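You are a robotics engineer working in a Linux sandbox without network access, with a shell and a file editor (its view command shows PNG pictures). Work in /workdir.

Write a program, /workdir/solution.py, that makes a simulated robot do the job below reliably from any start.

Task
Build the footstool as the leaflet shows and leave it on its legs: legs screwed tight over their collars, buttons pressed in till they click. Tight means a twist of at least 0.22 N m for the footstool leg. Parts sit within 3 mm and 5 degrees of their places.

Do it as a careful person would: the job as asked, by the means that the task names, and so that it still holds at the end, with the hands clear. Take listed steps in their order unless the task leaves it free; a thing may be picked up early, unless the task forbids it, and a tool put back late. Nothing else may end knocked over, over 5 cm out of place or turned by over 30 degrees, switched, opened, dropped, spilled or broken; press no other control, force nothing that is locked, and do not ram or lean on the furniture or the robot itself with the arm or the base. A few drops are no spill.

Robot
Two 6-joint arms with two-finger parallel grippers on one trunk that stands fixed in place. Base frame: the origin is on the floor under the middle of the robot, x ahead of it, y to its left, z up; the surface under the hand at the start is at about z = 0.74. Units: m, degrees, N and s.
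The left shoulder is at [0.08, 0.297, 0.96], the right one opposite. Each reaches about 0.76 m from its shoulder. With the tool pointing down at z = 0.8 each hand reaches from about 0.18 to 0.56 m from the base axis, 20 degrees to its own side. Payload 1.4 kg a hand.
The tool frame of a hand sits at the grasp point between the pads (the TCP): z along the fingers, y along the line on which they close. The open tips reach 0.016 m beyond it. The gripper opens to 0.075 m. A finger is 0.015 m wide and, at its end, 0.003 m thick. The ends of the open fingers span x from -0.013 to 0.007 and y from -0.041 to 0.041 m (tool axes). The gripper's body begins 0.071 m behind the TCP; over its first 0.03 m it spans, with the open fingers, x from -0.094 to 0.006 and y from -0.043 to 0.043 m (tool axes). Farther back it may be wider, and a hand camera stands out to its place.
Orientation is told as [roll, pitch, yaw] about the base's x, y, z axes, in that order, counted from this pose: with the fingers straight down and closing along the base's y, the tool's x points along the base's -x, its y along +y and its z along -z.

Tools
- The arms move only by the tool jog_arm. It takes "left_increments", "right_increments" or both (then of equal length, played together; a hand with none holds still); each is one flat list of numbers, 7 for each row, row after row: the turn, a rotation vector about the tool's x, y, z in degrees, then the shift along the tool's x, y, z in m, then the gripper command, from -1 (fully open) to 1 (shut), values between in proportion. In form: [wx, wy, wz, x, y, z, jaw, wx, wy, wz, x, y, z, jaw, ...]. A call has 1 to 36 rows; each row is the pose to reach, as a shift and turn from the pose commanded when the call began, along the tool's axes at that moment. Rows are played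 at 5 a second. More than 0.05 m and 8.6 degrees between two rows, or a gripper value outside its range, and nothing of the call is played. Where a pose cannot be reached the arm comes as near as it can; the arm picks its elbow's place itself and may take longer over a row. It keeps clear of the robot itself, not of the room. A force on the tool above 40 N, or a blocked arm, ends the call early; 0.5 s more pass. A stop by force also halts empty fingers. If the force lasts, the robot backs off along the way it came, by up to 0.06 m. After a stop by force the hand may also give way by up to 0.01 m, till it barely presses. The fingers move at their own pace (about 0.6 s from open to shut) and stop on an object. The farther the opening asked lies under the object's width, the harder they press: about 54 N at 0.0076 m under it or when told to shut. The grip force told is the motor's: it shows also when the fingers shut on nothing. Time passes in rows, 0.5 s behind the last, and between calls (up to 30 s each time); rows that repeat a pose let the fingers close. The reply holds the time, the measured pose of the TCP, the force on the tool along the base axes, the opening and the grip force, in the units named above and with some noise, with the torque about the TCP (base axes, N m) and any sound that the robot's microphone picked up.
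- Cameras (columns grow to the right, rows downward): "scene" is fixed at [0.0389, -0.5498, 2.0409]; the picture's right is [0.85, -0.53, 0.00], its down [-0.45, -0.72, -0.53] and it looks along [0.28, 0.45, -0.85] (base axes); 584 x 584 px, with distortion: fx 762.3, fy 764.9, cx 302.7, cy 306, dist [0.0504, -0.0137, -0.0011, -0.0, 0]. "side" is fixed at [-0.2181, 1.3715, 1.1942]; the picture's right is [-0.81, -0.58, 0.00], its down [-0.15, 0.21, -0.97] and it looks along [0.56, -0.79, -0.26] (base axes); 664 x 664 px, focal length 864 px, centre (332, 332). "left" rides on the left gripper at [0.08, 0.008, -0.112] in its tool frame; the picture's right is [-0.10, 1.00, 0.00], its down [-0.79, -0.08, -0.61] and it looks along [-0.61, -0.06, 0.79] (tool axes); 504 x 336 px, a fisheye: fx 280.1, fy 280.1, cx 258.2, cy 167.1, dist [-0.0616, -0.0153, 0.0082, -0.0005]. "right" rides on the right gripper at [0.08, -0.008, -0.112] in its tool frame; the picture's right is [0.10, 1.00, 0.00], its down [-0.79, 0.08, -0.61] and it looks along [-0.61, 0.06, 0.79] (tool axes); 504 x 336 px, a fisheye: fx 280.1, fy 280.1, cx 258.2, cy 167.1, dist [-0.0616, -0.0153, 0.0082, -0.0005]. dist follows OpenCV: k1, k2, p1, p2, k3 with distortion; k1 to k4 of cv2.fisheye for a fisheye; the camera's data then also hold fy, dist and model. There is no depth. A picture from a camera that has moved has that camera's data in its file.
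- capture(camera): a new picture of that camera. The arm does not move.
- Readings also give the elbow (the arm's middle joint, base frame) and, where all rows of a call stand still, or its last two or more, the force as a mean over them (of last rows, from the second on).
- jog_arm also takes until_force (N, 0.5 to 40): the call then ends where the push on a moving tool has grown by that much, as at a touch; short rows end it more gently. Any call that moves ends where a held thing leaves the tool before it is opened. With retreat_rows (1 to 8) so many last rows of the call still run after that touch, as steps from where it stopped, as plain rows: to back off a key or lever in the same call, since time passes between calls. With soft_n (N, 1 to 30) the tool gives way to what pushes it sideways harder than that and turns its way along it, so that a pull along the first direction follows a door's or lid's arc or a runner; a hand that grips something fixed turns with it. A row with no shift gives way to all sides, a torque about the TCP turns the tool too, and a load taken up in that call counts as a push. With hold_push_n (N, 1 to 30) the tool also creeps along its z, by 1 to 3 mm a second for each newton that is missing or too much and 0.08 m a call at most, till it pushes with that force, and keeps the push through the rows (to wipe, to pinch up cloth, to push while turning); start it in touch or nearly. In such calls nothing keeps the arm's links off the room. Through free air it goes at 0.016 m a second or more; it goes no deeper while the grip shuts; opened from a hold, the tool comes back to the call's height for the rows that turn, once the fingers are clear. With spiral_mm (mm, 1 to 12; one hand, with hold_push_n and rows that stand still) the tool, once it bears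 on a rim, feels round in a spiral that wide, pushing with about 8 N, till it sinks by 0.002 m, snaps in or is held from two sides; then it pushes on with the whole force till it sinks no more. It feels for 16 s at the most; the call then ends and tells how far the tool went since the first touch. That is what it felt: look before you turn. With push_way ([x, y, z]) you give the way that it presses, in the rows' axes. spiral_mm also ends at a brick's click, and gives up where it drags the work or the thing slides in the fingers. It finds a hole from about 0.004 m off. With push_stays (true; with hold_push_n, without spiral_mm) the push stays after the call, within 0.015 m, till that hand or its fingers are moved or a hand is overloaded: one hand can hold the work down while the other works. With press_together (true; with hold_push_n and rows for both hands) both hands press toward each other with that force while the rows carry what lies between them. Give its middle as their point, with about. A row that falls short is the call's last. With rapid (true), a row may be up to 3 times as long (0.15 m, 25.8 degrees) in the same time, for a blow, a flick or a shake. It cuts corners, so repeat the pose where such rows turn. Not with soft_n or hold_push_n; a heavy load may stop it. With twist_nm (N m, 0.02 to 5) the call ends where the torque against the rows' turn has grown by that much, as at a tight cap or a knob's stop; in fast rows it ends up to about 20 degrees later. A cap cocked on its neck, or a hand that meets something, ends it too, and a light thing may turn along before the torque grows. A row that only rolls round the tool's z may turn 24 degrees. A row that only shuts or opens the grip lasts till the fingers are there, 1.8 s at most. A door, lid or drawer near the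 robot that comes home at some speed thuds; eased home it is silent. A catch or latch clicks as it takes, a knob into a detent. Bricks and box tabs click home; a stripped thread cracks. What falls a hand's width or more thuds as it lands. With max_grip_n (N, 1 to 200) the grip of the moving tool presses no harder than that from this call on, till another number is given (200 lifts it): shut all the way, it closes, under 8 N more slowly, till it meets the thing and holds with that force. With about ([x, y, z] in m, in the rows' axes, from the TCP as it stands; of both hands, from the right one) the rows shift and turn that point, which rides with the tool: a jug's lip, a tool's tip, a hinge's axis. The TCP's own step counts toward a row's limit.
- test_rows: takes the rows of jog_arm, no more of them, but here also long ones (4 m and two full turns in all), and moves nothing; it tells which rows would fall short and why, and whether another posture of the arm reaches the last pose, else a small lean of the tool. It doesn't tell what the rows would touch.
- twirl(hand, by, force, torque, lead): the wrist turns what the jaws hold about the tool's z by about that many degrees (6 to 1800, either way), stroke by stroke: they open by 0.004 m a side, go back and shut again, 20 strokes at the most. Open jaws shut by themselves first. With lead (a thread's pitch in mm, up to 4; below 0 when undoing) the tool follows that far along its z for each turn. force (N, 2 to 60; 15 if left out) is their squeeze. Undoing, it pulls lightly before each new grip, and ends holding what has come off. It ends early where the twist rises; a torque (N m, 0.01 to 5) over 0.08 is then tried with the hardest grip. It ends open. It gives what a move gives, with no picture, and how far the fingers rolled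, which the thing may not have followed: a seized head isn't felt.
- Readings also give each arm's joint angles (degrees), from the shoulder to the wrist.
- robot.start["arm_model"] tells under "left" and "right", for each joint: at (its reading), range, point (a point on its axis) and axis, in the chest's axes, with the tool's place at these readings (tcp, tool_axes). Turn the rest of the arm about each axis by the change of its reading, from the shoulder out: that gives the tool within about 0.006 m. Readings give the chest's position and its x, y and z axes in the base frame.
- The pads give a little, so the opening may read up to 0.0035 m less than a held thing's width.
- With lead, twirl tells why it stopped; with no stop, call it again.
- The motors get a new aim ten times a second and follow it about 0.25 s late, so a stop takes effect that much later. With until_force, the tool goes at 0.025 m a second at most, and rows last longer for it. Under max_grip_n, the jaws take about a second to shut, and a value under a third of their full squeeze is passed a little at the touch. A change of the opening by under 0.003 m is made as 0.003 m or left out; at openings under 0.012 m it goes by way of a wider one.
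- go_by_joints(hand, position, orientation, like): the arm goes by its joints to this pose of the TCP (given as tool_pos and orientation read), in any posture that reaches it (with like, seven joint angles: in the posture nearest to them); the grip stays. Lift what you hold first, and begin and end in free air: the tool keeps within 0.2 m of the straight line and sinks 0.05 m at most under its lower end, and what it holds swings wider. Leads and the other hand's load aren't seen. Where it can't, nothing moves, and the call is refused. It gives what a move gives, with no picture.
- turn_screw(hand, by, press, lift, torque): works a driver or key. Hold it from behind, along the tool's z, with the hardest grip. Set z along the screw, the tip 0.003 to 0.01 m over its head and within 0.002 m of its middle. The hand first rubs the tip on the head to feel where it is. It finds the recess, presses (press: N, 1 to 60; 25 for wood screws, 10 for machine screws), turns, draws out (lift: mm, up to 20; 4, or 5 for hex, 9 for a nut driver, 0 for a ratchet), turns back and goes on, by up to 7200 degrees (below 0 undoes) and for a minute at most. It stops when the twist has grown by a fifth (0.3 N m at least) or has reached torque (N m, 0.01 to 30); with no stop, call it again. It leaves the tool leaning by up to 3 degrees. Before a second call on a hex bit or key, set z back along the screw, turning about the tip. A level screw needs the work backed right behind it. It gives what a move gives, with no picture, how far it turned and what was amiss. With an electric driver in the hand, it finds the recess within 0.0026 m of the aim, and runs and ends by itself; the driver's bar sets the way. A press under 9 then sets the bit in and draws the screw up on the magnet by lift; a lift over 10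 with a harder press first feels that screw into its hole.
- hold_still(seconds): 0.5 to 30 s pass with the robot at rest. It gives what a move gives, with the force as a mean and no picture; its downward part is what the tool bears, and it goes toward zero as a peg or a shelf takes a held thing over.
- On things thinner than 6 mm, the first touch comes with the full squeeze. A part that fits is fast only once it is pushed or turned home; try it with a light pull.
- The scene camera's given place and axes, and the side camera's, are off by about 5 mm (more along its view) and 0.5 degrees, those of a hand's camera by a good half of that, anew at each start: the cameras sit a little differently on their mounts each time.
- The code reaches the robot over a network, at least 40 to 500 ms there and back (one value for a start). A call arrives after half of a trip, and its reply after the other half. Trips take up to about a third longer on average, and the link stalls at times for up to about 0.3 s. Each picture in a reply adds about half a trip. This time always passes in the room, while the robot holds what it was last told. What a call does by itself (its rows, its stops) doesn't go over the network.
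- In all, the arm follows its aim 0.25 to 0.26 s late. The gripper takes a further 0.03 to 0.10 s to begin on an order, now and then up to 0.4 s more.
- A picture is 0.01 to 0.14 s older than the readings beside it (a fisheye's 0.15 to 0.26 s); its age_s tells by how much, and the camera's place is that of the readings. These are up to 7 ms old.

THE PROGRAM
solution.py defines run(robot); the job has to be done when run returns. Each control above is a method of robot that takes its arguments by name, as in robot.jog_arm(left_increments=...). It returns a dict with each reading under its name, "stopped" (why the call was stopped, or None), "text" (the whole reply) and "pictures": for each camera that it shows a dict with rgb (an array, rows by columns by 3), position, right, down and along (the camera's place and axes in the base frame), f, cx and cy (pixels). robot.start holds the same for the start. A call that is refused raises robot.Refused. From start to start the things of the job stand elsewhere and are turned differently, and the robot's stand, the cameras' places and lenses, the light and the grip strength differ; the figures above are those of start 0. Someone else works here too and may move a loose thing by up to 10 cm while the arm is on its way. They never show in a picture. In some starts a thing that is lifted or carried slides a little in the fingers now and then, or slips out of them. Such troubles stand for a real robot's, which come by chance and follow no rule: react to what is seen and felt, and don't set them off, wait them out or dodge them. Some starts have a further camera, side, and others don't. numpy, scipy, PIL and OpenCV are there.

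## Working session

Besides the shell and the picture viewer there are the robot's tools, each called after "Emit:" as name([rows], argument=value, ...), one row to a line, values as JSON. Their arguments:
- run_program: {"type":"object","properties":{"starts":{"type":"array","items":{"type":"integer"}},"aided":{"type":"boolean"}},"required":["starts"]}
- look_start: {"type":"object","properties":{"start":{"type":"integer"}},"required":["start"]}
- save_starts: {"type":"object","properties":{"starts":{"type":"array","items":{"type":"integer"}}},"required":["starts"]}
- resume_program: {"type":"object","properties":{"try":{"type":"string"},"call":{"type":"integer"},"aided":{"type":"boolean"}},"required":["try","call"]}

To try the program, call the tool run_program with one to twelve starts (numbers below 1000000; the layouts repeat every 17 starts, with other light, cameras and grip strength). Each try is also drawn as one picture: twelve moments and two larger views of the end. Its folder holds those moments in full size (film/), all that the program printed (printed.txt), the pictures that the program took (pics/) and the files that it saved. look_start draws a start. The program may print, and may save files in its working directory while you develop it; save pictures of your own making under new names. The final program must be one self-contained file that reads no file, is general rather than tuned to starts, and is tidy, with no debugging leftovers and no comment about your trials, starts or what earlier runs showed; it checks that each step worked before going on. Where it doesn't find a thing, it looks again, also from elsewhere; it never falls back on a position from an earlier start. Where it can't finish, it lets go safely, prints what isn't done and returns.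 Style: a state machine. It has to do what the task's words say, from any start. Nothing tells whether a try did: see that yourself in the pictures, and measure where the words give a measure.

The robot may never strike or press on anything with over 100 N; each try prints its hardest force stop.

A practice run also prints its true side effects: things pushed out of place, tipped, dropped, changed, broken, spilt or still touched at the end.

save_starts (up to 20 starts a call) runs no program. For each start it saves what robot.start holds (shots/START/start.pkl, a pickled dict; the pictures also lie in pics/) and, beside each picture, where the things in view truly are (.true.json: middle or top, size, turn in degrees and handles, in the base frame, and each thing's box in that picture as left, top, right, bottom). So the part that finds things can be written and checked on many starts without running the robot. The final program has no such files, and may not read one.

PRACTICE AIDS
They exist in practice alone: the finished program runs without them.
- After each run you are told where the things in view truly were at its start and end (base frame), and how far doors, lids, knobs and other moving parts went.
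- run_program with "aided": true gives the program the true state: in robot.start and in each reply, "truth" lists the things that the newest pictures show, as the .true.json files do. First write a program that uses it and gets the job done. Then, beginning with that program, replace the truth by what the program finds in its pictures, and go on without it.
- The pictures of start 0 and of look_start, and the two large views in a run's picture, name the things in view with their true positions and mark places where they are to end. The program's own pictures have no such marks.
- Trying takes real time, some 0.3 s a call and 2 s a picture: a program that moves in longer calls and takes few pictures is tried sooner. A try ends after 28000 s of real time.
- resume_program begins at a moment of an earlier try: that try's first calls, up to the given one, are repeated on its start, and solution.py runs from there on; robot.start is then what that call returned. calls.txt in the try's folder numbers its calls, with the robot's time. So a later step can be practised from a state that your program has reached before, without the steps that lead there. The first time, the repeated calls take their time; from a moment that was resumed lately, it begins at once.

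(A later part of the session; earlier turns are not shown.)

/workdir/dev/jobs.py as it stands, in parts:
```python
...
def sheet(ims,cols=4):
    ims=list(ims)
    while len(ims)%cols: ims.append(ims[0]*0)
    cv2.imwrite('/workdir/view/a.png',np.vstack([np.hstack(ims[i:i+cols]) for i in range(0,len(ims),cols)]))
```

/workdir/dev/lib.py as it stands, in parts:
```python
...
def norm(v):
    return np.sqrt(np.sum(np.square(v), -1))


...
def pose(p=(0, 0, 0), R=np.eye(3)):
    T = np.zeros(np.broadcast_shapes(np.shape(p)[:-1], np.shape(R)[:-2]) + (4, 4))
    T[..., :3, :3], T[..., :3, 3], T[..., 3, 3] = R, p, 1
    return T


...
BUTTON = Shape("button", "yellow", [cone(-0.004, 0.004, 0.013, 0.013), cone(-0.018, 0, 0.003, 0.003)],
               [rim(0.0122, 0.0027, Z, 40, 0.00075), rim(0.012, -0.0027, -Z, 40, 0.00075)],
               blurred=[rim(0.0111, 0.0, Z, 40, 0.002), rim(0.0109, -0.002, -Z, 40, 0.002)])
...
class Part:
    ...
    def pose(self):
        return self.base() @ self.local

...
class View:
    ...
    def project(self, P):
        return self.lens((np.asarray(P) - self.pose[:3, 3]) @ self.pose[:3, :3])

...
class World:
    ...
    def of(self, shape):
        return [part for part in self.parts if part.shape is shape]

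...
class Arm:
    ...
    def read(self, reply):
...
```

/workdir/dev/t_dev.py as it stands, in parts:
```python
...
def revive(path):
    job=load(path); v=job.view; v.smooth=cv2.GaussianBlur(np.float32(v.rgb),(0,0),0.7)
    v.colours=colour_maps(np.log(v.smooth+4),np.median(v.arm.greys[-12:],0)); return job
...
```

Emit:
run_program(starts=[2,3,5,6,8,9,10,11,12,13,15,16], aided=true)

```text
start 2: the program ran to its end; ended at 658 s after 417 calls; force stops 0; side effects: none; picture: runs/026_start2/film.png
truly, at the start (base frame, m): footstool frame middle [0.502, 0.331, 0.762], turned -88.0 degrees; leg collar middle [0.562, 0.114, 0.744], turned 60.0 degrees; leg collar middle [0.634, -0.108, 0.744], turned -139.0 degrees; leg collar middle [0.548, 0.01, 0.744], turned -95.0 degrees; leg collar middle [0.478, -0.202, 0.744], turned -83.0 degrees; footstool slat middle [0.358, 0.414, 0.746], turned 0.0 degrees; footstool slat middle [0.347, 0.225, 0.746], turned -1.0 degrees; footstool pad middle [0.458, 0.718, 0.767], turned 108.0 degrees; footstool leg middle [0.321, 0.005, 0.805], turned 125.0 degrees; footstool leg middle [0.674, 0.387, 0.805], turned 1.0 degrees; footstool leg middle [0.677, 0.078, 0.805], turned 12.0 degrees; footstool leg middle [0.514, -0.121, 0.805], turned 96.0 degrees; footstool button middle [0.434, 0.14, 0.751], turned 24.0 degrees; footstool button middle [0.543, -0.19, 0.751], turned -179.0 degrees; footstool button middle [0.488, -0.191, 0.759], turned -101.0 degrees; footstool button middle [0.491, 0.021, 0.751], turned -43.0 degrees
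truly, at the end (base frame, m): footstool frame middle [0.493, 0.378, 0.762], turned -85.0 degrees; leg collar middle [0.56, 0.503, 0.769], turned 102.0 degrees; leg collar middle [0.426, 0.254, 0.769], turned 118.0 degrees; leg collar middle [0.581, 0.269, 0.769], turned -80.0 degrees; leg collar middle [0.405, 0.488, 0.769], turned 14.0 degrees; footstool slat middle [0.32, 0.398, 0.746], turned 3.0 degrees; footstool slat middle [0.39, 0.702, 0.801], turned -163.0 degrees; footstool pad middle [0.458, 0.72, 0.767], turned 107.0 degrees; footstool leg middle [0.321, 0.005, 0.805], turned 125.0 degrees; footstool leg middle [0.56, 0.503, 0.839], turned 79.0 degrees; footstool leg middle [0.677, 0.078, 0.805], turned 12.0 degrees; footstool leg middle [0.514, -0.121, 0.805], turned 96.0 degrees; footstool button middle [0.338, -0.231, 0.748], turned -94.0 degrees; footstool button middle [0.543, -0.19, 0.751], turned -179.0 degrees; footstool button middle [0.415, -0.239, 0.748], turned -59.0 degrees; footstool button middle [0.491, 0.021, 0.751], turned -43.0 degrees
ended ('legs', 411, 652.2) t 657.9 real 1008 cpu 24

start 3: the program ran to its end; ended at 2603 s after 1277 calls; force stops 0; side effects: stool button is still touched; picture: runs/026_start3/film.png
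truly, at the start (base frame, m): footstool frame middle [0.413, 0.092, 0.762], turned -102.0 degrees; leg collar middle [0.434, -0.151, 0.744], turned 96.0 degrees; leg collar middle [0.624, -0.458, 0.744], turned 63.0 degrees; leg collar middle [0.429, -0.343, 0.744], turned 77.0 degrees; leg collar middle [0.24, -0.422, 0.744], turned 128.0 degrees; footstool slat middle [0.23, 0.155, 0.746], turned -4.0 degrees; footstool slat middle [0.221, -0.099, 0.746], turned 7.0 degrees; footstool pad middle [0.382, 0.45, 0.767], turned -121.0 degrees; footstool leg middle [0.594, 0.069, 0.805], turned -76.0 degrees; footstool leg middle [0.521, -0.163, 0.805], turned 76.0 degrees; footstool leg middle [0.515, -0.474, 0.805], turned 15.0 degrees; footstool leg middle [0.691, -0.228, 0.805], turned -131.0 degrees; footstool button middle [0.382, -0.447, 0.751], turned 166.0 degrees; footstool button middle [0.586, -0.333, 0.751], turned -124.0 degrees; footstool button middle [0.41, -0.247, 0.751], turned -148.0 degrees; footstool button middle [0.321, -0.115, 0.751], turned -9.0 degrees
truly, at the end (base frame, m): footstool frame middle [0.371, -0.062, 0.88], turned 175.0 degrees; leg collar middle [0.261, 0.026, 0.874], turned -42.0 degrees; leg collar middle [0.495, 0.005, 0.874], turned -111.0 degrees; leg collar middle [0.247, -0.129, 0.874], turned -118.0 degrees; footstool slat middle [0.421, -0.066, 0.897], turned -5.0 degrees; footstool slat middle [0.321, -0.057, 0.897], turned -5.0 degrees; footstool pad middle [0.371, -0.062, 0.919], turned 175.0 degrees; footstool leg middle [0.496, 0.006, 0.805], turned 146.0 degrees; footstool leg middle [0.261, 0.026, 0.805], turned 3.0 degrees; footstool leg middle [0.482, -0.149, 0.805], turned -9.0 degrees; footstool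 leg middle [0.247, -0.129, 0.805], turned 170.0 degrees; footstool button middle [0.382, -0.447, 0.751], turned 166.0 degrees; footstool button middle [0.542, -0.289, 0.751], turned -110.0 degrees; footstool button middle [0.47, -0.03, 0.947], turned -117.0 degrees; footstool button middle [0.32, -0.411, 0.748], turned 96.0 degrees; footstool button middle [0.536, -0.417, 0.751], turned -97.0 degrees
ended ('buttons', 1277, 2602.9) t 2602.9 real 4361 cpu 77

start 5: the program ran to its end; ended at 1379 s after 672 calls; force stops 0; side effects: none; picture: runs/026_start5/film.png
truly, at the start (base frame, m): footstool frame middle [0.448, 0.149, 0.762], turned 17.0 degrees; leg collar middle [0.432, -0.216, 0.744], turned 172.0 degrees; leg collar middle [0.486, -0.05, 0.744], turned 3.0 degrees; leg collar middle [0.51, -0.236, 0.744], turned 65.0 degrees; leg collar middle [0.552, -0.324, 0.744], turned 3.0 degrees; footstool slat middle [0.244, 0.198, 0.746], turned 0.0 degrees; footstool slat middle [0.233, 0.002, 0.746], turned -4.0 degrees; footstool pad middle [0.356, 0.473, 0.767], turned -1.0 degrees; footstool leg middle [0.343, -0.044, 0.805], turned -177.0 degrees; footstool leg middle [0.681, -0.193, 0.805], turned -139.0 degrees; footstool leg middle [0.509, -0.423, 0.805], turned 29.0 degrees; footstool leg middle [0.34, -0.364, 0.805], turned 129.0 degrees; footstool button middle [0.479, -0.16, 0.751], turned 30.0 degrees; footstool button middle [0.438, -0.419, 0.751], turned 76.0 degrees; footstool button middle [0.395, -0.023, 0.751], turned -94.0 degrees; footstool button middle [0.594, -0.031, 0.751], turned -148.0 degrees
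truly, at the end (base frame, m): footstool frame middle [0.389, 0.167, 0.762], turned 68.0 degrees; leg collar middle [0.362, 0.307, 0.769], turned -14.0 degrees; leg collar middle [0.506, 0.246, 0.769], turned 70.0 degrees; leg collar middle [0.416, 0.028, 0.769], turned 147.0 degrees; leg collar middle [0.272, 0.088, 0.769], turned 116.0 degrees; footstool slat middle [0.254, 0.476, 0.801], turned 179.0 degrees; footstool slat middle [0.408, 0.548, 0.801], turned 89.0 degrees; footstool pad middle [0.356, 0.474, 0.767], turned -1.0 degrees; footstool leg middle [0.416, 0.028, 0.838], turned 175.0 degrees; footstool leg middle [0.405, 0.213, 0.763], turned -85.0 degrees; footstool leg middle [0.448, 0.296, 0.781], turned 12.0 degrees; footstool leg middle [0.506, 0.247, 0.838], turned -136.0 degrees; footstool button middle [0.479, -0.16, 0.751], turned 30.0 degrees; footstool button middle [0.438, -0.419, 0.751], turned 76.0 degrees; footstool button middle [0.568, -0.181, 0.748], turned -71.0 degrees; footstool button middle [0.636, -0.335, 0.748], turned 95.0 degrees
ended ('legs', 664, 1362.4) t 1379.3 real 1726 cpu 94

start 6: the program ran to its end; ended at 1406 s after 842 calls; force stops 0; side effects: none; picture: runs/026_start6/film.png
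truly, at the start (base frame, m): footstool frame middle [0.432, 0.046, 0.762], turned -92.0 degrees; leg collar middle [0.598, -0.004, 0.744], turned 67.0 degrees; leg collar middle [0.376, -0.163, 0.744], turned -115.0 degrees; leg collar middle [0.225, -0.23, 0.744], turned 43.0 degrees; leg collar middle [0.56, -0.502, 0.744], turned -92.0 degrees; footstool slat middle [0.235, 0.105, 0.746], turned -22.0 degrees; footstool slat middle [0.288, -0.076, 0.746], turned -2.0 degrees; footstool pad middle [0.387, 0.375, 0.767], turned -79.0 degrees; footstool leg middle [0.502, -0.189, 0.805], turned 4.0 degrees; footstool leg middle [0.385, -0.501, 0.805], turned 150.0 degrees; footstool leg middle [0.604, -0.18, 0.805], turned -3.0 degrees; footstool leg middle [0.229, -0.404, 0.805], turned 1.0 degrees; footstool button middle [0.573, -0.302, 0.751], turned 66.0 degrees; footstool button middle [0.532, -0.379, 0.751], turned 138.0 degrees; footstool button middle [0.643, -0.268, 0.751], turned 73.0 degrees; footstool button middle [0.437, -0.238, 0.751], turned 159.0 degrees
truly, at the end (base frame, m): footstool frame middle [0.371, 0.017, 0.762], turned -121.0 degrees; leg collar middle [0.377, -0.124, 0.769], turned 36.0 degrees; leg collar middle [0.499, 0.077, 0.769], turned -100.0 degrees; leg collar middle [0.244, -0.045, 0.769], turned -48.0 degrees; leg collar middle [0.365, 0.157, 0.769], turned -48.0 degrees; footstool slat middle [0.39, 0.355, 0.801], turned 101.0 degrees; footstool slat middle [0.374, 0.434, 0.801], turned 101.0 degrees; footstool pad middle [0.387, 0.375, 0.767], turned -79.0 degrees; footstool leg middle [0.499, 0.077, 0.838], turned 21.0 degrees; footstool leg middle [0.365, 0.158, 0.838], turned -134.0 degrees; footstool leg middle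 [0.273, -0.173, 0.756], turned -76.0 degrees; footstool leg middle [0.377, -0.125, 0.838], turned 51.0 degrees; footstool button middle [0.573, -0.302, 0.751], turned 66.0 degrees; footstool button middle [0.532, -0.379, 0.751], turned 138.0 degrees; footstool button middle [0.643, -0.268, 0.751], turned 73.0 degrees; footstool button middle [0.437, -0.238, 0.751], turned 159.0 degrees
ended ('legs', 842, 1406.4) t 1406.4 real 1860 cpu 69

start 8: the program ran to its end; ended at 1922 s after 1059 calls; force stops 1, the hardest at 40 N; side effects: stool pad is still touched; picture: runs/026_start8/film.png
truly, at the start (base frame, m): footstool frame middle [0.515, 0.12, 0.762], turned -90.0 degrees; leg collar middle [0.547, -0.163, 0.744], turned -137.0 degrees; leg collar middle [0.515, -0.332, 0.744], turned 77.0 degrees; leg collar middle [0.35, -0.375, 0.744], turned -30.0 degrees; leg collar middle [0.699, -0.186, 0.744], turned 162.0 degrees; footstool slat middle [0.353, 0.243, 0.746], turned -9.0 degrees; footstool slat middle [0.354, 0.021, 0.746], turned 14.0 degrees; footstool pad middle [0.51, 0.451, 0.767], turned 0.0 degrees; footstool leg middle [0.619, -0.16, 0.805], turned -56.0 degrees; footstool leg middle [0.693, 0.033, 0.805], turned -140.0 degrees; footstool leg middle [0.596, -0.341, 0.805], turned 172.0 degrees; footstool leg middle [0.505, -0.433, 0.805], turned -158.0 degrees; footstool button middle [0.44, -0.341, 0.751], turned 122.0 degrees; footstool button middle [0.329, -0.215, 0.751], turned 149.0 degrees; footstool button middle [0.521, -0.272, 0.751], turned -174.0 degrees; footstool button middle [0.518, -0.067, 0.751], turned 136.0 degrees
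truly, at the end (base frame, m): footstool frame middle [0.509, 0.117, 0.88], turned 38.0 degrees; leg collar middle [0.651, 0.127, 0.874], turned 68.0 degrees; leg collar middle [0.463, -0.016, 0.874], turned 141.0 degrees; leg collar middle [0.555, 0.251, 0.874], turned -97.0 degrees; leg collar middle [0.367, 0.107, 0.874], turned 70.0 degrees; footstool slat middle [0.469, 0.087, 0.897], turned 38.0 degrees; footstool slat middle [0.548, 0.147, 0.897], turned 38.0 degrees; footstool pad middle [0.418, 0.507, 0.846], turned 28.0 degrees; footstool leg middle [0.65, 0.127, 0.805], turned -45.0 degrees; footstool leg middle [0.463, -0.017, 0.805], turned 71.0 degrees; footstool leg middle [0.555, 0.251, 0.805], turned 90.0 degrees; footstool leg middle [0.368, 0.107, 0.805], turned -4.0 degrees; footstool button middle [0.44, -0.341, 0.751], turned 122.0 degrees; footstool button middle [0.329, -0.215, 0.751], turned 149.0 degrees; footstool button middle [0.521, -0.272, 0.751], turned -174.0 degrees; footstool button middle [0.409, -0.428, 0.748], turned 11.0 degrees
ended ('pad', 1057, 1918.3) t 1921.7 real 2892 cpu 85

start 9: the program ran to its end; ended at 1529 s after 696 calls; force stops 0; side effects: stool pad is still touched; picture: runs/026_start9/film.png
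truly, at the start (base frame, m): footstool frame middle [0.404, 0.225, 0.762], turned -92.0 degrees; leg collar middle [0.566, 0.254, 0.744], turned 13.0 degrees; leg collar middle [0.657, -0.154, 0.744], turned -11.0 degrees; leg collar middle [0.519, -0.106, 0.744], turned -168.0 degrees; leg collar middle [0.481, -0.272, 0.744], turned -164.0 degrees; footstool slat middle [0.256, 0.32, 0.746], turned 1.0 degrees; footstool slat middle [0.259, 0.105, 0.746], turned 0.0 degrees; footstool pad middle [0.432, 0.586, 0.767], turned 29.0 degrees; footstool leg middle [0.571, 0.041, 0.805], turned 135.0 degrees; footstool leg middle [0.36, -0.307, 0.805], turned 72.0 degrees; footstool leg middle [0.409, -0.005, 0.805], turned -177.0 degrees; footstool leg middle [0.467, -0.176, 0.805], turned -9.0 degrees; footstool button middle [0.538, -0.019, 0.751], turned -105.0 degrees; footstool button middle [0.592, -0.16, 0.751], turned 142.0 degrees; footstool button middle [0.295, -0.267, 0.751], turned -93.0 degrees; footstool button middle [0.405, 0.047, 0.751], turned 78.0 degrees
truly, at the end (base frame, m): footstool frame middle [0.42, 0.186, 0.88], turned -45.0 degrees; leg collar middle [0.45, 0.048, 0.874], turned -134.0 degrees; leg collar middle [0.281, 0.214, 0.874], turned -10.0 degrees; leg collar middle [0.558, 0.16, 0.874], turned -29.0 degrees; footstool slat middle [0.456, 0.151, 0.897], turned -45.0 degrees; footstool slat middle [0.385, 0.222, 0.897], turned -45.0 degrees; footstool pad middle [0.42, 0.62, 0.961], turned 22.0 degrees; footstool leg middle [0.449, 0.048, 0.805], turned 101.0 degrees; footstool leg middle [0.391, 0.325, 0.805], turned 46.0 degrees; footstool leg middle [0.281, 0.214, 0.805], turned 14.0 degrees; footstool leg middle [0.558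, 0.159, 0.805], turned -158.0 degrees; footstool button middle [0.538, -0.019, 0.751], turned -105.0 degrees; footstool button middle [0.592, -0.16, 0.751], turned 142.0 degrees; footstool button middle [0.295, -0.267, 0.751], turned -93.0 degrees; footstool button middle [0.281, 0.725, 0.748], turned 67.0 degrees; footstool button middle [0.601, -0.018, 0.751], turned -14.0 degrees
ended ('pad', 695, 1527.2) t 1529.0 real 2037 cpu 56

start 10: the program ran to its end; ended at 1621 s after 916 calls; force stops 0; side effects: stool frame is still touched; picture: runs/026_start10/film.png
truly, at the start (base frame, m): footstool frame middle [0.519, 0.21, 0.762], turned 173.0 degrees; leg collar middle [0.392, -0.006, 0.744], turned -70.0 degrees; leg collar middle [0.638, -0.008, 0.744], turned 26.0 degrees; leg collar middle [0.443, -0.323, 0.744], turned 48.0 degrees; leg collar middle [0.276, -0.216, 0.744], turned -178.0 degrees; footstool slat middle [0.293, 0.247, 0.746], turned 2.0 degrees; footstool slat middle [0.284, 0.062, 0.746], turned 170.0 degrees; footstool pad middle [0.5, 0.548, 0.767], turned -5.0 degrees; footstool leg middle [0.524, -0.193, 0.805], turned 97.0 degrees; footstool leg middle [0.673, -0.082, 0.805], turned 98.0 degrees; footstool leg middle [0.711, -0.229, 0.805], turned 79.0 degrees; footstool leg middle [0.734, -0.162, 0.805], turned 26.0 degrees; footstool button middle [0.506, -0.072, 0.751], turned 178.0 degrees; footstool button middle [0.429, -0.091, 0.748], turned -78.0 degrees; footstool button middle [0.266, -0.115, 0.751], turned -53.0 degrees; footstool button middle [0.326, -0.326, 0.751], turned -120.0 degrees
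truly, at the end (base frame, m): footstool frame middle [0.413, 0.153, 0.916], turned 43.0 degrees; leg collar middle [0.336, 0.038, 0.883], turned -118.0 degrees; leg collar middle [0.315, 0.122, 1.014], turned 74.0 degrees; leg collar middle [0.48, 0.274, 0.942], turned 56.0 degrees; leg collar middle [0.5, 0.19, 0.812], turned 6.0 degrees; footstool slat middle [0.557, 0.616, 0.801], turned 85.0 degrees; footstool slat middle [0.401, 0.556, 0.801], turned -5.0 degrees; footstool pad middle [0.5, 0.548, 0.767], turned -5.0 degrees; footstool leg middle [0.432, 0.312, 0.909], turned 168.0 degrees; footstool leg middle [0.267, 0.159, 0.982], turned -73.0 degrees; footstool leg middle [0.287, 0.075, 0.852], turned 38.0 degrees; footstool leg middle [0.452, 0.227, 0.78], turned 128.0 degrees; footstool button middle [0.506, -0.072, 0.751], turned 178.0 degrees; footstool button middle [0.429, -0.091, 0.748], turned -78.0 degrees; footstool button middle [0.266, -0.115, 0.751], turned -53.0 degrees; footstool button middle [0.326, -0.326, 0.751], turned -120.0 degrees
ended ('turn_over', 914, 1617.6) t 1620.8 real 2358 cpu 62

start 11: the program ran to its end; ended at 2513 s after 1134 calls; force stops 0; side effects: none; picture: runs/026_start11/film.png
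truly, at the start (base frame, m): footstool frame middle [0.351, 0.226, 0.762], turned -96.0 degrees; leg collar middle [0.534, 0.045, 0.744], turned -102.0 degrees; leg collar middle [0.257, -0.271, 0.744], turned 179.0 degrees; leg collar middle [0.434, -0.122, 0.744], turned -115.0 degrees; leg collar middle [0.355, -0.273, 0.744], turned 24.0 degrees; footstool slat middle [0.177, 0.32, 0.746], turned 3.0 degrees; footstool slat middle [0.183, 0.094, 0.746], turned 6.0 degrees; footstool pad middle [0.325, 0.599, 0.767], turned 69.0 degrees; footstool leg middle [0.435, -0.003, 0.805], turned -115.0 degrees; footstool leg middle [0.606, 0.018, 0.805], turned 89.0 degrees; footstool leg middle [0.56, -0.085, 0.805], turned 47.0 degrees; footstool leg middle [0.507, -0.179, 0.805], turned -111.0 degrees; footstool button middle [0.361, -0.163, 0.751], turned 69.0 degrees; footstool button middle [0.445, -0.121, 0.759], turned 138.0 degrees; footstool button middle [0.172, -0.143, 0.751], turned 5.0 degrees; footstool button middle [0.175, -0.071, 0.751], turned 122.0 degrees
truly, at the end (base frame, m): footstool frame middle [0.44, 0.159, 0.88], turned -166.0 degrees; leg collar middle [0.306, 0.206, 0.874], turned -169.0 degrees; leg collar middle [0.345, 0.054, 0.874], turned -16.0 degrees; leg collar middle [0.535, 0.263, 0.874], turned 166.0 degrees; leg collar middle [0.574, 0.113, 0.874], turned -41.0 degrees; footstool slat middle [0.489, 0.171, 0.897], turned 14.0 degrees; footstool pad middle [0.441, 0.159, 0.919], turned 14.0 degrees; footstool leg middle [0.307, 0.205, 0.805], turned -145.0 degrees; footstool leg middle [0.535, 0.264, 0.805], turned 8.0 degrees; footstool leg middle [0.345, 0.054, 0.805], turned 33.0 degrees; footstool leg middle [0.574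, 0.113, 0.805], turned 152.0 degrees; footstool button middle [0.481, 0.128, 0.947], turned 99.0 degrees; footstool button middle [0.485, -0.295, 0.748], turned 68.0 degrees; footstool button middle [0.172, -0.143, 0.751], turned 5.0 degrees; footstool button middle [0.175, -0.071, 0.751], turned 122.0 degrees; footstool button middle [0.524, 0.222, 0.947], turned -166.0 degrees
ended ('buttons', 1114, 2448.7) t 2512.4 real 3093 cpu 149

start 12: the program ran to its end; ended at 2200 s after 856 calls; force stops 0; side effects: none; picture: runs/026_start12/film.png
truly, at the start (base frame, m): footstool frame middle [0.498, 0.231, 0.762], turned -179.0 degrees; leg collar middle [0.506, 0.018, 0.744], turned -94.0 degrees; leg collar middle [0.604, -0.076, 0.744], turned -101.0 degrees; leg collar middle [0.51, -0.239, 0.744], turned 66.0 degrees; leg collar middle [0.267, -0.074, 0.744], turned 45.0 degrees; footstool slat middle [0.318, 0.265, 0.746], turned 1.0 degrees; footstool slat middle [0.373, 0.048, 0.746], turned 82.0 degrees; footstool pad middle [0.469, 0.541, 0.767], turned 36.0 degrees; footstool leg middle [0.568, 0.016, 0.805], turned -15.0 degrees; footstool leg middle [0.495, -0.381, 0.805], turned 67.0 degrees; footstool leg middle [0.52, -0.098, 0.805], turned -22.0 degrees; footstool leg middle [0.264, -0.183, 0.805], turned -78.0 degrees; footstool button middle [0.746, -0.194, 0.751], turned -4.0 degrees; footstool button middle [0.728, -0.029, 0.751], turned -31.0 degrees; footstool button middle [0.508, 0.02, 0.751], turned -56.0 degrees; footstool button middle [0.473, -0.16, 0.751], turned 137.0 degrees
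truly, at the end (base frame, m): footstool frame middle [0.391, 0.186, 0.762], turned 74.0 degrees; leg collar middle [0.283, 0.095, 0.769], turned 160.0 degrees; leg collar middle [0.433, 0.052, 0.769], turned -132.0 degrees; leg collar middle [0.499, 0.279, 0.769], turned 50.0 degrees; leg collar middle [0.349, 0.321, 0.769], turned -31.0 degrees; footstool slat middle [0.425, 0.604, 0.801], turned 127.0 degrees; footstool slat middle [0.512, 0.57, 0.801], turned 126.0 degrees; footstool pad middle [0.469, 0.541, 0.767], turned 36.0 degrees; footstool leg middle [0.408, 0.279, 0.781], turned 90.0 degrees; footstool leg middle [0.259, 0.106, 0.84], turned 19.0 degrees; footstool leg middle [0.433, 0.051, 0.838], turned -37.0 degrees; footstool leg middle [0.499, 0.278, 0.838], turned -35.0 degrees; footstool button middle [0.746, -0.194, 0.751], turned -4.0 degrees; footstool button middle [0.728, -0.029, 0.751], turned -31.0 degrees; footstool button middle [0.406, -0.35, 0.748], turned -50.0 degrees; footstool button middle [0.473, -0.16, 0.751], turned 137.0 degrees
ended ('legs', 826, 2103.8) t 2199.4 real 2614 cpu 323

start 13: the program ran to its end; ended at 2447 s after 1272 calls; force stops 0; side effects: stool button is still touched; picture: runs/026_start13/film.png
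truly, at the start (base frame, m): footstool frame middle [0.392, 0.124, 0.762], turned -172.0 degrees; leg collar middle [0.561, -0.112, 0.744], turned -125.0 degrees; leg collar middle [0.445, -0.133, 0.744], turned 86.0 degrees; leg collar middle [0.443, -0.377, 0.744], turned -114.0 degrees; leg collar middle [0.43, -0.287, 0.744], turned 134.0 degrees; footstool slat middle [0.2, 0.263, 0.746], turned 0.0 degrees; footstool slat middle [0.18, -0.002, 0.746], turned 5.0 degrees; footstool pad middle [0.393, 0.492, 0.767], turned -79.0 degrees; footstool leg middle [0.439, -0.061, 0.805], turned -133.0 degrees; footstool leg middle [0.539, -0.044, 0.805], turned -85.0 degrees; footstool leg middle [0.485, -0.197, 0.805], turned -50.0 degrees; footstool leg middle [0.252, -0.382, 0.805], turned -57.0 degrees; footstool button middle [0.366, -0.24, 0.751], turned 74.0 degrees; footstool button middle [0.359, -0.052, 0.751], turned -127.0 degrees; footstool button middle [0.363, -0.155, 0.751], turned -53.0 degrees; footstool button middle [0.182, -0.126, 0.751], turned -39.0 degrees
truly, at the end (base frame, m): footstool frame middle [0.421, 0.074, 0.88], turned -142.0 degrees; leg collar middle [0.466, 0.208, 0.874], turned 164.0 degrees; leg collar middle [0.562, 0.084, 0.874], turned -112.0 degrees; leg collar middle [0.376, -0.06, 0.874], turned 78.0 degrees; leg collar middle [0.28, 0.062, 0.874], turned -125.0 degrees; footstool pad middle [0.421, 0.074, 0.919], turned -142.0 degrees; footstool leg middle [0.376, -0.06, 0.805], turned 154.0 degrees; footstool leg middle [0.466, 0.208, 0.805], turned 178.0 degrees; footstool leg middle [0.28, 0.063, 0.805], turned 126.0 degrees; footstool leg middle [0.562, 0.085, 0.805], turned -31.0 degrees; footstool button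 middle [0.518, 0.094, 1.048], turned 108.0 degrees; footstool button middle [0.361, -0.376, 0.748], turned -143.0 degrees; footstool button middle [0.351, 0.312, 0.751], turned -39.0 degrees; footstool button middle [0.182, -0.126, 0.751], turned -39.0 degrees; footstool button middle [0.595, -0.341, 0.751], turned -160.0 degrees; footstool button middle [0.405, 0.376, 0.751], turned 130.0 degrees
ended ('buttons', 1271, 2445.0) t 2446.6 real 3613 cpu 86

start 15: the program ran to its end; ended at 3281 s after 1802 calls; force stops 0; side effects: stool button is still touched; picture: runs/026_start15/film.png
truly, at the start (base frame, m): footstool frame middle [0.538, 0.157, 0.762], turned 79.0 degrees; leg collar middle [0.352, 0.219, 0.744], turned -65.0 degrees; leg collar middle [0.264, -0.138, 0.744], turned -14.0 degrees; leg collar middle [0.536, -0.288, 0.744], turned -133.0 degrees; leg collar middle [0.46, -0.362, 0.744], turned -8.0 degrees; footstool slat middle [0.286, 0.225, 0.746], turned 1.0 degrees; footstool slat middle [0.3, 0.034, 0.746], turned 1.0 degrees; footstool pad middle [0.408, 0.501, 0.767], turned 81.0 degrees; footstool leg middle [0.518, -0.103, 0.805], turned 121.0 degrees; footstool leg middle [0.411, -0.424, 0.805], turned -81.0 degrees; footstool leg middle [0.639, -0.146, 0.805], turned -7.0 degrees; footstool leg middle [0.51, -0.203, 0.805], turned -12.0 degrees; footstool button middle [0.275, -0.203, 0.751], turned 33.0 degrees; footstool button middle [0.449, -0.098, 0.751], turned -5.0 degrees; footstool button middle [0.399, -0.345, 0.751], turned 81.0 degrees; footstool button middle [0.28, -0.359, 0.751], turned -31.0 degrees
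truly, at the end (base frame, m): footstool frame middle [0.466, 0.126, 0.88], turned 22.0 degrees; leg collar middle [0.327, 0.155, 0.874], turned -128.0 degrees; leg collar middle [0.547, 0.243, 0.874], turned 50.0 degrees; leg collar middle [0.386, 0.01, 0.874], turned -145.0 degrees; leg collar middle [0.604, 0.097, 0.874], turned -2.0 degrees; footstool slat middle [0.419, 0.107, 0.897], turned 22.0 degrees; footstool slat middle [0.512, 0.145, 0.897], turned 22.0 degrees; footstool pad middle [0.466, 0.126, 0.919], turned 22.0 degrees; footstool leg middle [0.327, 0.155, 0.805], turned -43.0 degrees; footstool leg middle [0.385, 0.01, 0.805], turned 94.0 degrees; footstool leg middle [0.547, 0.242, 0.805], turned -32.0 degrees; footstool leg middle [0.604, 0.097, 0.805], turned 13.0 degrees; footstool button middle [0.57, 0.124, 0.947], turned 94.0 degrees; footstool button middle [0.382, 0.344, 0.751], turned 58.0 degrees; footstool button middle [0.399, -0.345, 0.751], turned 81.0 degrees; footstool button middle [0.28, -0.359, 0.751], turned -31.0 degrees
ended ('buttons', 1802, 3281.4) t 3281.4 real 5222 cpu 134

start 16: the program ran to its end; ended at 2127 s after 1226 calls; force stops 0; side effects: stool button is still touched; picture: runs/026_start16/film.png
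truly, at the start (base frame, m): footstool frame middle [0.48, 0.225, 0.762], turned 1.0 degrees; leg collar middle [0.607, 0.043, 0.744], turned 124.0 degrees; leg collar middle [0.435, 0.086, 0.744], turned 2.0 degrees; leg collar middle [0.593, -0.112, 0.744], turned 116.0 degrees; leg collar middle [0.31, -0.234, 0.744], turned 91.0 degrees; footstool slat middle [0.373, 0.435, 0.746], turned -79.0 degrees; footstool slat middle [0.286, 0.188, 0.746], turned -9.0 degrees; footstool pad middle [0.403, 0.652, 0.767], turned 90.0 degrees; footstool leg middle [0.504, 0.027, 0.805], turned 33.0 degrees; footstool leg middle [0.598, -0.032, 0.805], turned -50.0 degrees; footstool leg middle [0.798, -0.086, 0.805], turned -41.0 degrees; footstool leg middle [0.508, -0.251, 0.805], turned -77.0 degrees; footstool button middle [0.267, 0.031, 0.751], turned -92.0 degrees; footstool button middle [0.613, -0.224, 0.751], turned -24.0 degrees; footstool button middle [0.52, -0.154, 0.751], turned 178.0 degrees; footstool button middle [0.508, -0.083, 0.751], turned -108.0 degrees
truly, at the end (base frame, m): footstool frame middle [0.465, 0.304, 0.88], turned 38.0 degrees; leg collar middle [0.51, 0.438, 0.874], turned -101.0 degrees; leg collar middle [0.606, 0.315, 0.874], turned 8.0 degrees; leg collar middle [0.323, 0.293, 0.874], turned -111.0 degrees; leg collar middle [0.421, 0.17, 0.874], turned -173.0 degrees; footstool slat middle [0.426, 0.273, 0.897], turned -142.0 degrees; footstool slat middle [0.504, 0.335, 0.897], turned 38.0 degrees; footstool pad middle [0.465, 0.304, 0.919], turned 38.0 degrees; footstool leg middle [0.509, 0.438, 0.805], turned 62.0 degrees; footstool leg middle [0.324, 0.292, 0.805], turned 149.0 degrees; footstool leg middle [0.606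, 0.316, 0.805], turned 120.0 degrees; footstool leg middle [0.42, 0.17, 0.805], turned 160.0 degrees; footstool button middle [0.466, 0.355, 0.948], turned -8.0 degrees; footstool button middle [0.485, -0.008, 0.751], turned -99.0 degrees; footstool button middle [0.268, 0.128, 0.751], turned 145.0 degrees; footstool button middle [0.465, 0.252, 0.947], turned -70.0 degrees
ended ('buttons', 1216, 2113.5) t 2127.4 real 3111 cpu 85
```

```bash
cd /workdir/dev; cat > tr.sh <<'E'
# troubles of a run: tr.sh RUN [starts…]
r=$1; shift
for d in $( [ $# -gt 0 ] && for k in $@; do echo /workdir/runs/${r}_start$k; done || ls -d /workdir/runs/${r}_* ); do echo "--- $(basename $d)"; awk '/^===/{c=$4} /^ see/{c=$2} /^[a-z_]+: |^STOP|Error|^HEARD.*thud/{print c, $0}' $d/log.txt | sed -E 's/ at \[[^]]*\]//; s/the //g; s/ to \[.*//; s/\[.*//' | cut -c1-${W:-80} | uniq -c -f1 | awk '{n=$1; $1=""; printf "%s%s;", $0, (n>1?" x" n:"")} END{print ""}'; done
E
bash tr.sh 026
```

```text
--- 026_start10
 46 clear_bench: fingers missed button; 54 clear_bench: button is not where it should be; 118 collars: fingers missed collar; 324 STOP x3; 513 legs: leg has slid far in fingers; 523 legs: leg did not stay where it was put; 593 legs: leg does not go in; 666 STOP x6; 885 turn_over: right arm was stopped: stopped in row 5 (right hand): arm was blo; 892 STOP; 892 turn_over: right arm was stopped: stopped in row 11 (right hand): arm was bl; 896 STOP; 896 turn_over: right arm was stopped: stopped in row 6 (right hand): arm was blo; 899 STOP; 899 turn_over: right arm was stopped: stopped in row 6 (right hand): arm was blo; 902 STOP; 902 turn_over: right arm was stopped: stopped in row 6 (right hand): arm was blo; 905 STOP; 905 turn_over: right arm was stopped: stopped in row 6 (right hand): arm was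 blo; 908 STOP; 908 turn_over: right arm was stopped: stopped in row 6 (right hand): arm was blo; 911 STOP; 911 turn_over: right arm was stopped: stopped in row 6 (right hand): arm was blo; 914 STOP; 914 turn_over: right arm was stopped: stopped in row 6 (right hand): arm was blo;
--- 026_start11
 355 STOP x4; 772 pad: left arm cannot reach; 950 buttons: button is not where it should be x9;
--- 026_start12
 288 legs: leg did not stay where it was put x2; 472 STOP x2; 525 legs: right arm was stopped: stopped in row 5 (right hand): held thing left; 592 legs: leg did not stay where it was put; 666 legs: no further leg is to be seen x7;
--- 026_start13
 76 clear_bench: fingers missed slat x2; 313 STOP; 417 legs: leg did not stay where it was put; 443 STOP x8; 1000 buttons: left arm cannot reach; 1087 buttons: button does not go in; 1110 buttons: button did not stay where it was put; 1163 buttons: left arm cannot reach; 1253 buttons: button does not go in; 1265 buttons: as it sits in hand, button cannot be brought x4;
--- 026_start15
 310 STOP x4; 566 legs: right arm was stopped: stopped in row 5 (right hand): held thing left; 628 STOP x3; 716 turn_over: right arm was stopped: stopped in row 36 (right hand): arm was bl; 718 STOP; 718 turn_over: right arm was stopped: stopped in row 21 (right hand): arm was bl; 722 STOP; 722 turn_over: right arm was stopped: stopped in row 6 (right hand): arm was blo; 725 STOP; 725 turn_over: right arm was stopped: stopped in row 6 (right hand): arm was blo; 927 pad: dowels of pad do not go in; 961 pad: pad has slid far in fingers; 1086 pad: dowels of pad do not go in; 1221 buttons: as it sits in hand, button cannot be brought; 1261 buttons: left arm cannot reach; 1284 buttons: button did not stay where it was put x2; 1428 buttons: button or its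 place is not seen as expected; 1437 buttons: button did not stay where it was put; 1540 buttons: button does not go in; 1563 buttons: button did not stay where it was put; 1663 buttons: button does not go in x2;
--- 026_start16
 263 STOP x4; 755 buttons: left arm cannot reach; 777 buttons: button did not stay where it was put; 913 buttons: button does not go in; 934 buttons: button did not stay where it was put; 1040 buttons: fingers missed button; 1107 buttons: button or its place is not seen as expected; 1118 buttons: button did not stay where it was put; 1146 buttons: button is not where it should be x3; 1190 buttons: fingers missed button; 1202 buttons: button is not where it should be; 1212 buttons: fingers missed button x2;
--- 026_start2
 163 HEARD thud; 163 STOP; 163 collars: right arm was stopped: stopped in row 7 (right hand): held thing le; 308 legs: leg has moved out of reach; 366 legs: fingers missed leg; 375 legs: leg is not seen on its bolt x7;
--- 026_start3
 258 STOP x9; 820 buttons: button did not stay where it was put; 912 buttons: button does not go in x5; 1275 buttons: right arm cannot reach x3;
--- 026_start5
 386 legs: leg did not stay where it was put; 585 legs: fingers missed leg x9;
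--- 026_start6
 275 STOP; 358 legs: leg did not stay where it was put; 392 STOP x7; 620 legs: leg is not where it should be x3; 710 legs: no hand can bring leg to its place x6;
--- 026_start8
 332 legs: fingers missed leg; 339 STOP; 339 legs: left arm was stopped: stopped in row 7 (left hand): force on tool pass; 364 STOP x10; 885 turn_over: left arm was stopped: stopped in row 36 (left hand): arm was bloc; 887 STOP; 887 turn_over: left arm was stopped: stopped in row 6 (left hand): arm was block; 890 STOP; 890 turn_over: left arm was stopped: stopped in row 6 (left hand): arm was block; 893 STOP; 893 turn_over: left arm was stopped: stopped in row 6 (left hand): arm was block; 896 STOP; 896 turn_over: left arm was stopped: stopped in row 6 (left hand): arm was block; 899 STOP; 899 turn_over: left arm was stopped: stopped in row 6 (left hand): arm was block; 902 STOP; 902 turn_over: left arm was stopped: stopped in row 6 (left hand): arm was block; 1039 pad: as it sits in hand, pad cannot be brought x4; 1046 STOP; 1046 pad: right arm was stopped: stopped in row 4 (right hand): arm was blocked;; 1048 STOP; 1048 pad: right arm was stopped: stopped in row 6 (right hand): arm was blocked;; 1051 STOP; 1051 pad: right arm was stopped: stopped in row 6 (right hand): arm was blocked;; 1054 STOP; 1054 pad: right arm was stopped: stopped in row 6 (right hand): arm was blocked;; 1057 STOP; 1057 pad: right arm was stopped: stopped in row 6 (right hand): arm was blocked;;
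--- 026_start9
 62 clear_bench: slat is not where it should be; 87 STOP; 87 clear_bench: left arm was stopped: out of reach; 145 STOP; 145 collars: right arm was stopped: stopped in row 5 (right hand): held thing le; 163 collars: collar did not stay where it was put; 443 STOP x3; 680 pad: as it sits in hand, pad cannot be brought x9;
```

```bash
cd /workdir/dev; sed -i 's/|^STOP|Error/|Error/' tr.sh; cat > lg.sh <<'E'
# lg.sh RUN START FROM TO [exclude-regex]
awk -v a=$3 -v b=$4 '/^===/{c=$4} /^ see/{c=$2} c>=a && c<=b' /workdir/runs/$1_start$2/log.txt | grep -Ev "${5:-nudge}" | sed -E 's/ +/ /g; s/\[ /[/g; s/ \]/]/g' | cut -c1-${W:-150}
E
bash lg.sh 026 3 790 915 'nudge|^grasp|^grip|^lifted|^seen' | head -75
```

```text
 see 791 r [0.04 -0.79 0.41] 
 see 797 r [-0.35 0.27 -0.14] 
 see 801 r [-0.13 0.48 -0.02] but:1.00/2
 see 803 r [0.43 0.2 0.6] but:0.93/2
 see 806 r [0.45 -0.49 -0.25] but:0.89/2
in hand [-2.8 -0.62 -12.92] lean 0.1 [1.81 -0.53 16.33] TRUE [1. -2. 19.] tilt 1
 feel [-2.35 -1.38 3.13] [4.1 2.1 3.9] TRUE [-2. -3. 11.] tilt 2
 feel [-2.03 -0.52 3.29] [-6. -4.9 -0.2] TRUE [-2. -2. 11.] tilt 2
 feel [-0.87 -0.76 2.83] [-5.6 -3.5 -1.4] TRUE [-1. -1. 11.] tilt 3
 feel [1.3 -0.84 -5.23] [-5.1 -3.4 -2.9] TRUE [1. -1. 2.] tilt 4
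lowered [1.77 -0.7 -0.31 -1.21 2.7 1.14] [-3.1 -1.6 -1.] TRUE [1. -1. 2.] tilt 4
HEARD snap
 press 10 [-0.32 -0.55 2.46] [2.4 0.6 12.8] TRUE [1. -1. 0.] tilt 4
 see 820 r [-0.3 0.07 0.2] !but:0.33/-1
lost sight of the button at [0.456, -0.013, 0.955]
buttons: the button at [0.456, -0.013, 0.955] did not stay where it was put
=== buttons call 821 t 1678 cpu 53
 see 824 l [0.56 1.03 0.11] 
 see 826 l [0.03 -0.2 0.09] 
 see 828 l [0.5 -0.06 -0.12] 
 see 831 r [-0.12 -0.23 -0.56] 
 see 833 r [0.1 0. 0.32] 
 see 835 r [0.01 0.02 -0.29] 
 see 837 r [0.27 -0.11 0.63] 
 see 840 l [-0.37 -0.37 -0.41] 
 see 842 l [0.17 -0.94 0.48] 
 see 844 l [-0.71 0.44 -0.36] 
 see 846 l [-0.06 0.04 0.01] 
fetch button at [0.499, -0.32, 0.757] right cost 0.7 pitch 28 False
 see 849 r [-0.32 -0.13 0.07] 
 see 854 r [-0.02 -0.04 0.03] 
 see 857 r [-0.07 -0.23 -0.29] but:0.92/1
 see 859 r [-0.04 0.4 0.54] but:0.96/1
 see 864 r [0.51 -0.08 0.5] but:0.96/1
in hand [-1.73 -0.4 -14.37] lean 1.2 [2.86 -0.31 19.08] TRUE [1. -1. 0.] tilt 0
 feel [2.48 1.5 13.8] [2.7 -1.1 8.7] TRUE [1. 0. 0.] tilt 0
 feel [2.46 1.83 14.11] [3.5 1.4 7.2] TRUE [1. 0. 0.] tilt 0
 feel [2.31 2.5 14.06] [3.1 1.8 5.9] TRUE [1. 0. 0.] tilt 0
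 feel [2.59 2.74 14.28] [4. 2. 5.9] TRUE [1. 0. 0.] tilt 0
 feel [3.08 2.77 14.58] [4. 2.2 5.5] TRUE [1. 0. 0.] tilt 0
 feel [2.86 3.51 14.77] [3.1 2.4 4.7] TRUE [1. 0. 0.] tilt 0
 feel [3.02 3.73 15.41] [5. 3.3 4.3] TRUE [1. 0. 0.] tilt 0
 see 882 r [-0.59 0.43 0.61] but:0.80/27
in hand [2.73 -0.6 -11.63] lean 1.4 [-2.31 4.35 22.78] TRUE [1. 0. 0.] tilt 0
 feel [1.32 2.69 18.22] [-0.1 1. 11.1] TRUE [1. 0. 0.] tilt 0
 feel [2.02 2.62 18.31] [0.2 1.5 10.] TRUE [1. 0. 0.] tilt 0
 feel [2.53 3.17 18.92] [0.3 1. 10.3] TRUE [1. 0. 0.] tilt 0
 feel [2.61 5.43 19.21] [1.5 2.2 8.7] TRUE [2. 0. 0.] tilt 0
 feel [3.99 6.31 19.28] [0. 1. 9.] TRUE [1. 0. 0.] tilt 0
 feel [6.15 7.26 19.6] [-0.5 2.1 7.2] TRUE [1. 0. 0.] tilt 0
 feel [13.28 12.02 16.18] [5.2 6.7 3.1] TRUE [2. 0. 0.] tilt 0
 see 900 r [0.49 0.42 -0.76] foo:1.00/32 but:0.67/7
slid 0.6666666666666666 0.8 [0. 2.2 2.89 18.87 -11.78 -2.42] 0.0244
in hand [-2.1 2.2 -10.05] lean 23.1 [8.22 6.49 14.32] TRUE [1. -0. 0.] tilt 0
 feel [10.2 6.66 9.16] [5.2 4.7 3.5] TRUE [0. 1. 0.] tilt 0
 see 912 r [-0.43 0.4 -0.52] foo:1.00/30 but:0.58/26
slid 0.5769230769230769 0.9629629629629629 [-0.23 -0.29 -0.11 3.88 -1.1 4.81] 0.0244
in hand [-2.33 -0.29 -13.06] lean 22.2 [-7.59 -8.55 13.93] TRUE [0. 0. 0.] tilt 0
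 feel [-10.82 -7.89 10.99] [4. 2.5 4.8] TRUE [0. -1. 0.] tilt 0
buttons: the button at [0.445, -0.009, 0.983] does not go in
```

```bash
cd /workdir/dev; cat m.py; cat zb.py; for s in "16 755 780" "16 905 936" "13 1080 1112" "15 1255 1290"; do echo "--- $s"; bash lg.sh 026 $s 'nudge|^grasp|^grip|^lifted|^seen|\] $' | tail -14; done
```

```text
import sys,cv2,numpy as np
# m.py dir cols scale n1 n2 ... (overlay numbers or file names)
d=sys.argv[1]; cols=int(sys.argv[2]); z=float(sys.argv[3])
ims=[cv2.imread(f'/workdir/runs/{d}/'+('o%03d.jpg'%int(n) if n.isdigit() else n)) for n in sys.argv[4:]]
h,w=ims[0].shape[:2]
ims=[cv2.resize(i,(int(w*z),int(h*z)),interpolation=cv2.INTER_AREA if z<1 else cv2.INTER_CUBIC) for i in ims]
while len(ims)%cols: ims.append(ims[0]*0)
cv2.imwrite('/workdir/view/a.png',np.vstack([np.hstack(ims[i:i+cols]) for i in range(0,len(ims),cols)]))
exec(open('/workdir/dev/jobs.py').read())
shortcut()
ims=[]
for n in map(int,sys.argv[2:]):
    j=revive('/workdir/runs/%s/look%03d.pkl'%(sys.argv[1],n)); v=j.view; w=j.world
    b=v.arm.held or min(w.of(BUTTON),key=lambda p:norm(p.place-v.arm.pose[:3,3]))
    u=v.project(b.place).astype(int); x0,y0=np.clip(u-38,0,[504-76,336-76])
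    o=cv2.imread('/workdir/runs/%s/o%03d.jpg'%(sys.argv[1],n))[2*y0:2*y0+152,2*x0:2*x0+152]
    ims.append(cv2.resize(o,None,fx=2.5,fy=2.5,interpolation=cv2.INTER_CUBIC))
sheet(ims,4)
--- 16 755 780
 see 755 l [0.42 -0.04 0.27] but:0.67/6
slid 0.6666666666666666 0.8 [1.06 -2.08 4.2 -8.71 -6.46 4.34] 0.0244
buttons: the left arm cannot reach [0.56 0.34 0.98]
=== buttons call 768 t 1399 cpu 51
 see 771 l [-0.28 -0.32 -0.16] but:1.00/17
put down [0.57 0.34 1.02 0.1 -0.33 0.03] [0.2 -0.2 1.8]
 see 777 l [-0.2 0.26 -0.04] !but:0.28/-1
lost sight of the button at [0.366, 0.525, 0.758]
buttons: the button at [0.366, 0.525, 0.758] did not stay where it was put
=== buttons call 778 t 1413 cpu 51
--- 16 905 936
 see 913 l [0.01 0.02 -0.08] !rac:0.50/-1 but:1.00/0
buttons: the button at [0.515, 0.294, 0.985] does not go in
=== buttons call 925 t 1650 cpu 60
 see 928 l [0.26 0.25 0.54] but:1.00/1
put down [0.45 1.57 -0.18 0.13 -0.28 0.19] [-1. -3.1 3.1]
 see 934 l [0.13 0.27 0.03] !but:0.52/-1
lost sight of the button at [0.335, 0.497, 0.758]
buttons: the button at [0.335, 0.497, 0.758] did not stay where it was put
=== buttons call 935 t 1664 cpu 61
--- 13 1080 1112
 see 1087 l [-0.04 0.06 -0.11] but:0.58/2
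slid 0.5806451612903226 0.8709677419354839 [-1.51 -0.25 -5.75 -7.58 -21.53 2.73] 0.0246
buttons: the button at [0.514, 0.116, 0.977] does not go in
=== buttons call 1101 t 2138 cpu 79
 see 1104 l [-0.66 0.73 -0.31] but:0.97/2
put down [0.45 0.63 0.56 -0.01 -0.15 0.1] [0.8 0.4 2.2]
 see 1110 l [-0.23 -0.39 -0.11] !but:0.53/-1
lost sight of the button at [0.41, 0.376, 0.758]
buttons: the button at [0.41, 0.376, 0.758] did not stay where it was put
=== buttons call 1111 t 2153 cpu 79
--- 15 1255 1290
 feel [0.11 -2.09 5.5] [5.5 -2. 2.1] TRUE [-0. 3. 11.] tilt 3
 feel [0.38 -0.67 5.48] [5.1 -2.6 1.6] TRUE [-0. 3. 11.] tilt 3
 feel [1.32 2.73 5.46] [5.2 -2.5 1.] TRUE [1. 7. 11.] tilt 4
buttons: the left arm cannot reach [0.56 0.14 0.98]
=== buttons call 1275 t 2304 cpu 79
 see 1278 l [-0.4 0.04 0.15] but:0.93/9
put down [0.22 -0.11 1.46 -0.08 0.1 0.11] [0.2 -0.6 2.]
 see 1284 l [0.01 0.02 0.13] !but:0.28/-1
lost sight of the button at [0.47, 0.39, 0.758]
buttons: the button at [0.47, 0.39, 0.758] did not stay where it was put
=== buttons call 1285 t 2317 cpu 79
 see 1287 l [-0.35 -0.45 0.13] but:1.00/28
 find button tilt 34 [478.87 384.31 756.01] match 0.85
fetch button at [0.479, 0.384, 0.756] left cost 2.5 pitch 35 False
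```

```bash
cd /workdir/dev; cat > zb.py <<'E'
# zb.py RUN start:call ...   zoom on the button near the hand; raw (top) and overlay
exec(open('/workdir/dev/jobs.py').read())
ims=[]; H=int(os.environ.get('H',45))
for s in sys.argv[2:]:
    k,n=map(int,s.split(':')); d='/workdir/runs/%s_start%d/'%(sys.argv[1],k)
    j=revive(d+'look%03d.pkl'%n); v=j.view; w=j.world
    b=v.arm.held or min(w.of(BUTTON),key=lambda p:norm(p.place-v.arm.pose[:3,3]))
    u=v.project(b.place).astype(int); x0,y0=np.clip(u-H,0,[504-2*H,336-2*H])
    o=cv2.imread(d+'o%03d.jpg'%n)[2*y0:2*y0+4*H,2*x0:2*x0+4*H]
    o=cv2.resize(o,(360,360),interpolation=cv2.INTER_CUBIC); cv2.putText(o,s,(4,18),0,.6,(255,0,0),2); ims.append(o)
sheet(ims,4)
E
bash lg.sh 026 16 735 756 'nudge|^grasp|^grip|^lifted|^seen|\] $' | tail -22;  bash lg.sh 026 15 1235 1262 'nudge|^grasp|^grip|^lifted|^seen|\] $|feel' | tail -12; python zb.py 026 3:820 3:806 16:755 16:913 13:1087 15:1261 15:1428 16:1107
```

```text
 see 735 l [-0.14 -0.41 0.19] pad:0.98/0
pad [-1.68 -0.78 2.67 1.25 -0.08 -0.16] [-4.6 -1.5 3.2] true [0. 0. 43.] yaw 0 tilt 1
pad [-1.25 -0.67 -0.57 0.24 -0.03 0.17] [1.7 0.7 -2.2] true [0. -1. 39.] yaw 0 tilt 0
=== buttons call 740 t 1351 cpu 49
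fetch button at [0.461, -0.066, 0.757] left cost 1.3 pitch 28 False
 see 751 l [-0.69 -0. -0.44] but:1.00/1
 see 753 l [-0.48 0.24 -0.38] but:0.96/2
 see 755 l [0.42 -0.04 0.27] but:0.67/6
slid 0.6666666666666666 0.8 [1.06 -2.08 4.2 -8.71 -6.46 4.34] 0.0244
buttons: the left arm cannot reach [0.56 0.34 0.98]
 see 1237 l [-0.12 0.21 -0.13] !rac:0.85/-1
 see 1241 l [-0.57 -0.53 0.14] !rac:0.91/-1 but:0.96/1
 see 1243 l [0.43 1.57 -1.34] but:0.92/5
 see 1245 l [0.94 -0.41 0.81] but:0.85/3
in hand [-1.29 -0.07 -13.77] lean 0.3 [1.17 -0.41 14.74] TRUE [1. -0. 16.] tilt 2
 see 1261 l [-0.29 -0.32 -0.41] but:0.81/19
in hand [-0.63 -1.83 -12.79] lean 7.5 [-0.89 -2.16 16.36] TRUE [-0. -0. 17.] tilt 2
buttons: the left arm cannot reach [0.56 0.14 0.98]
```

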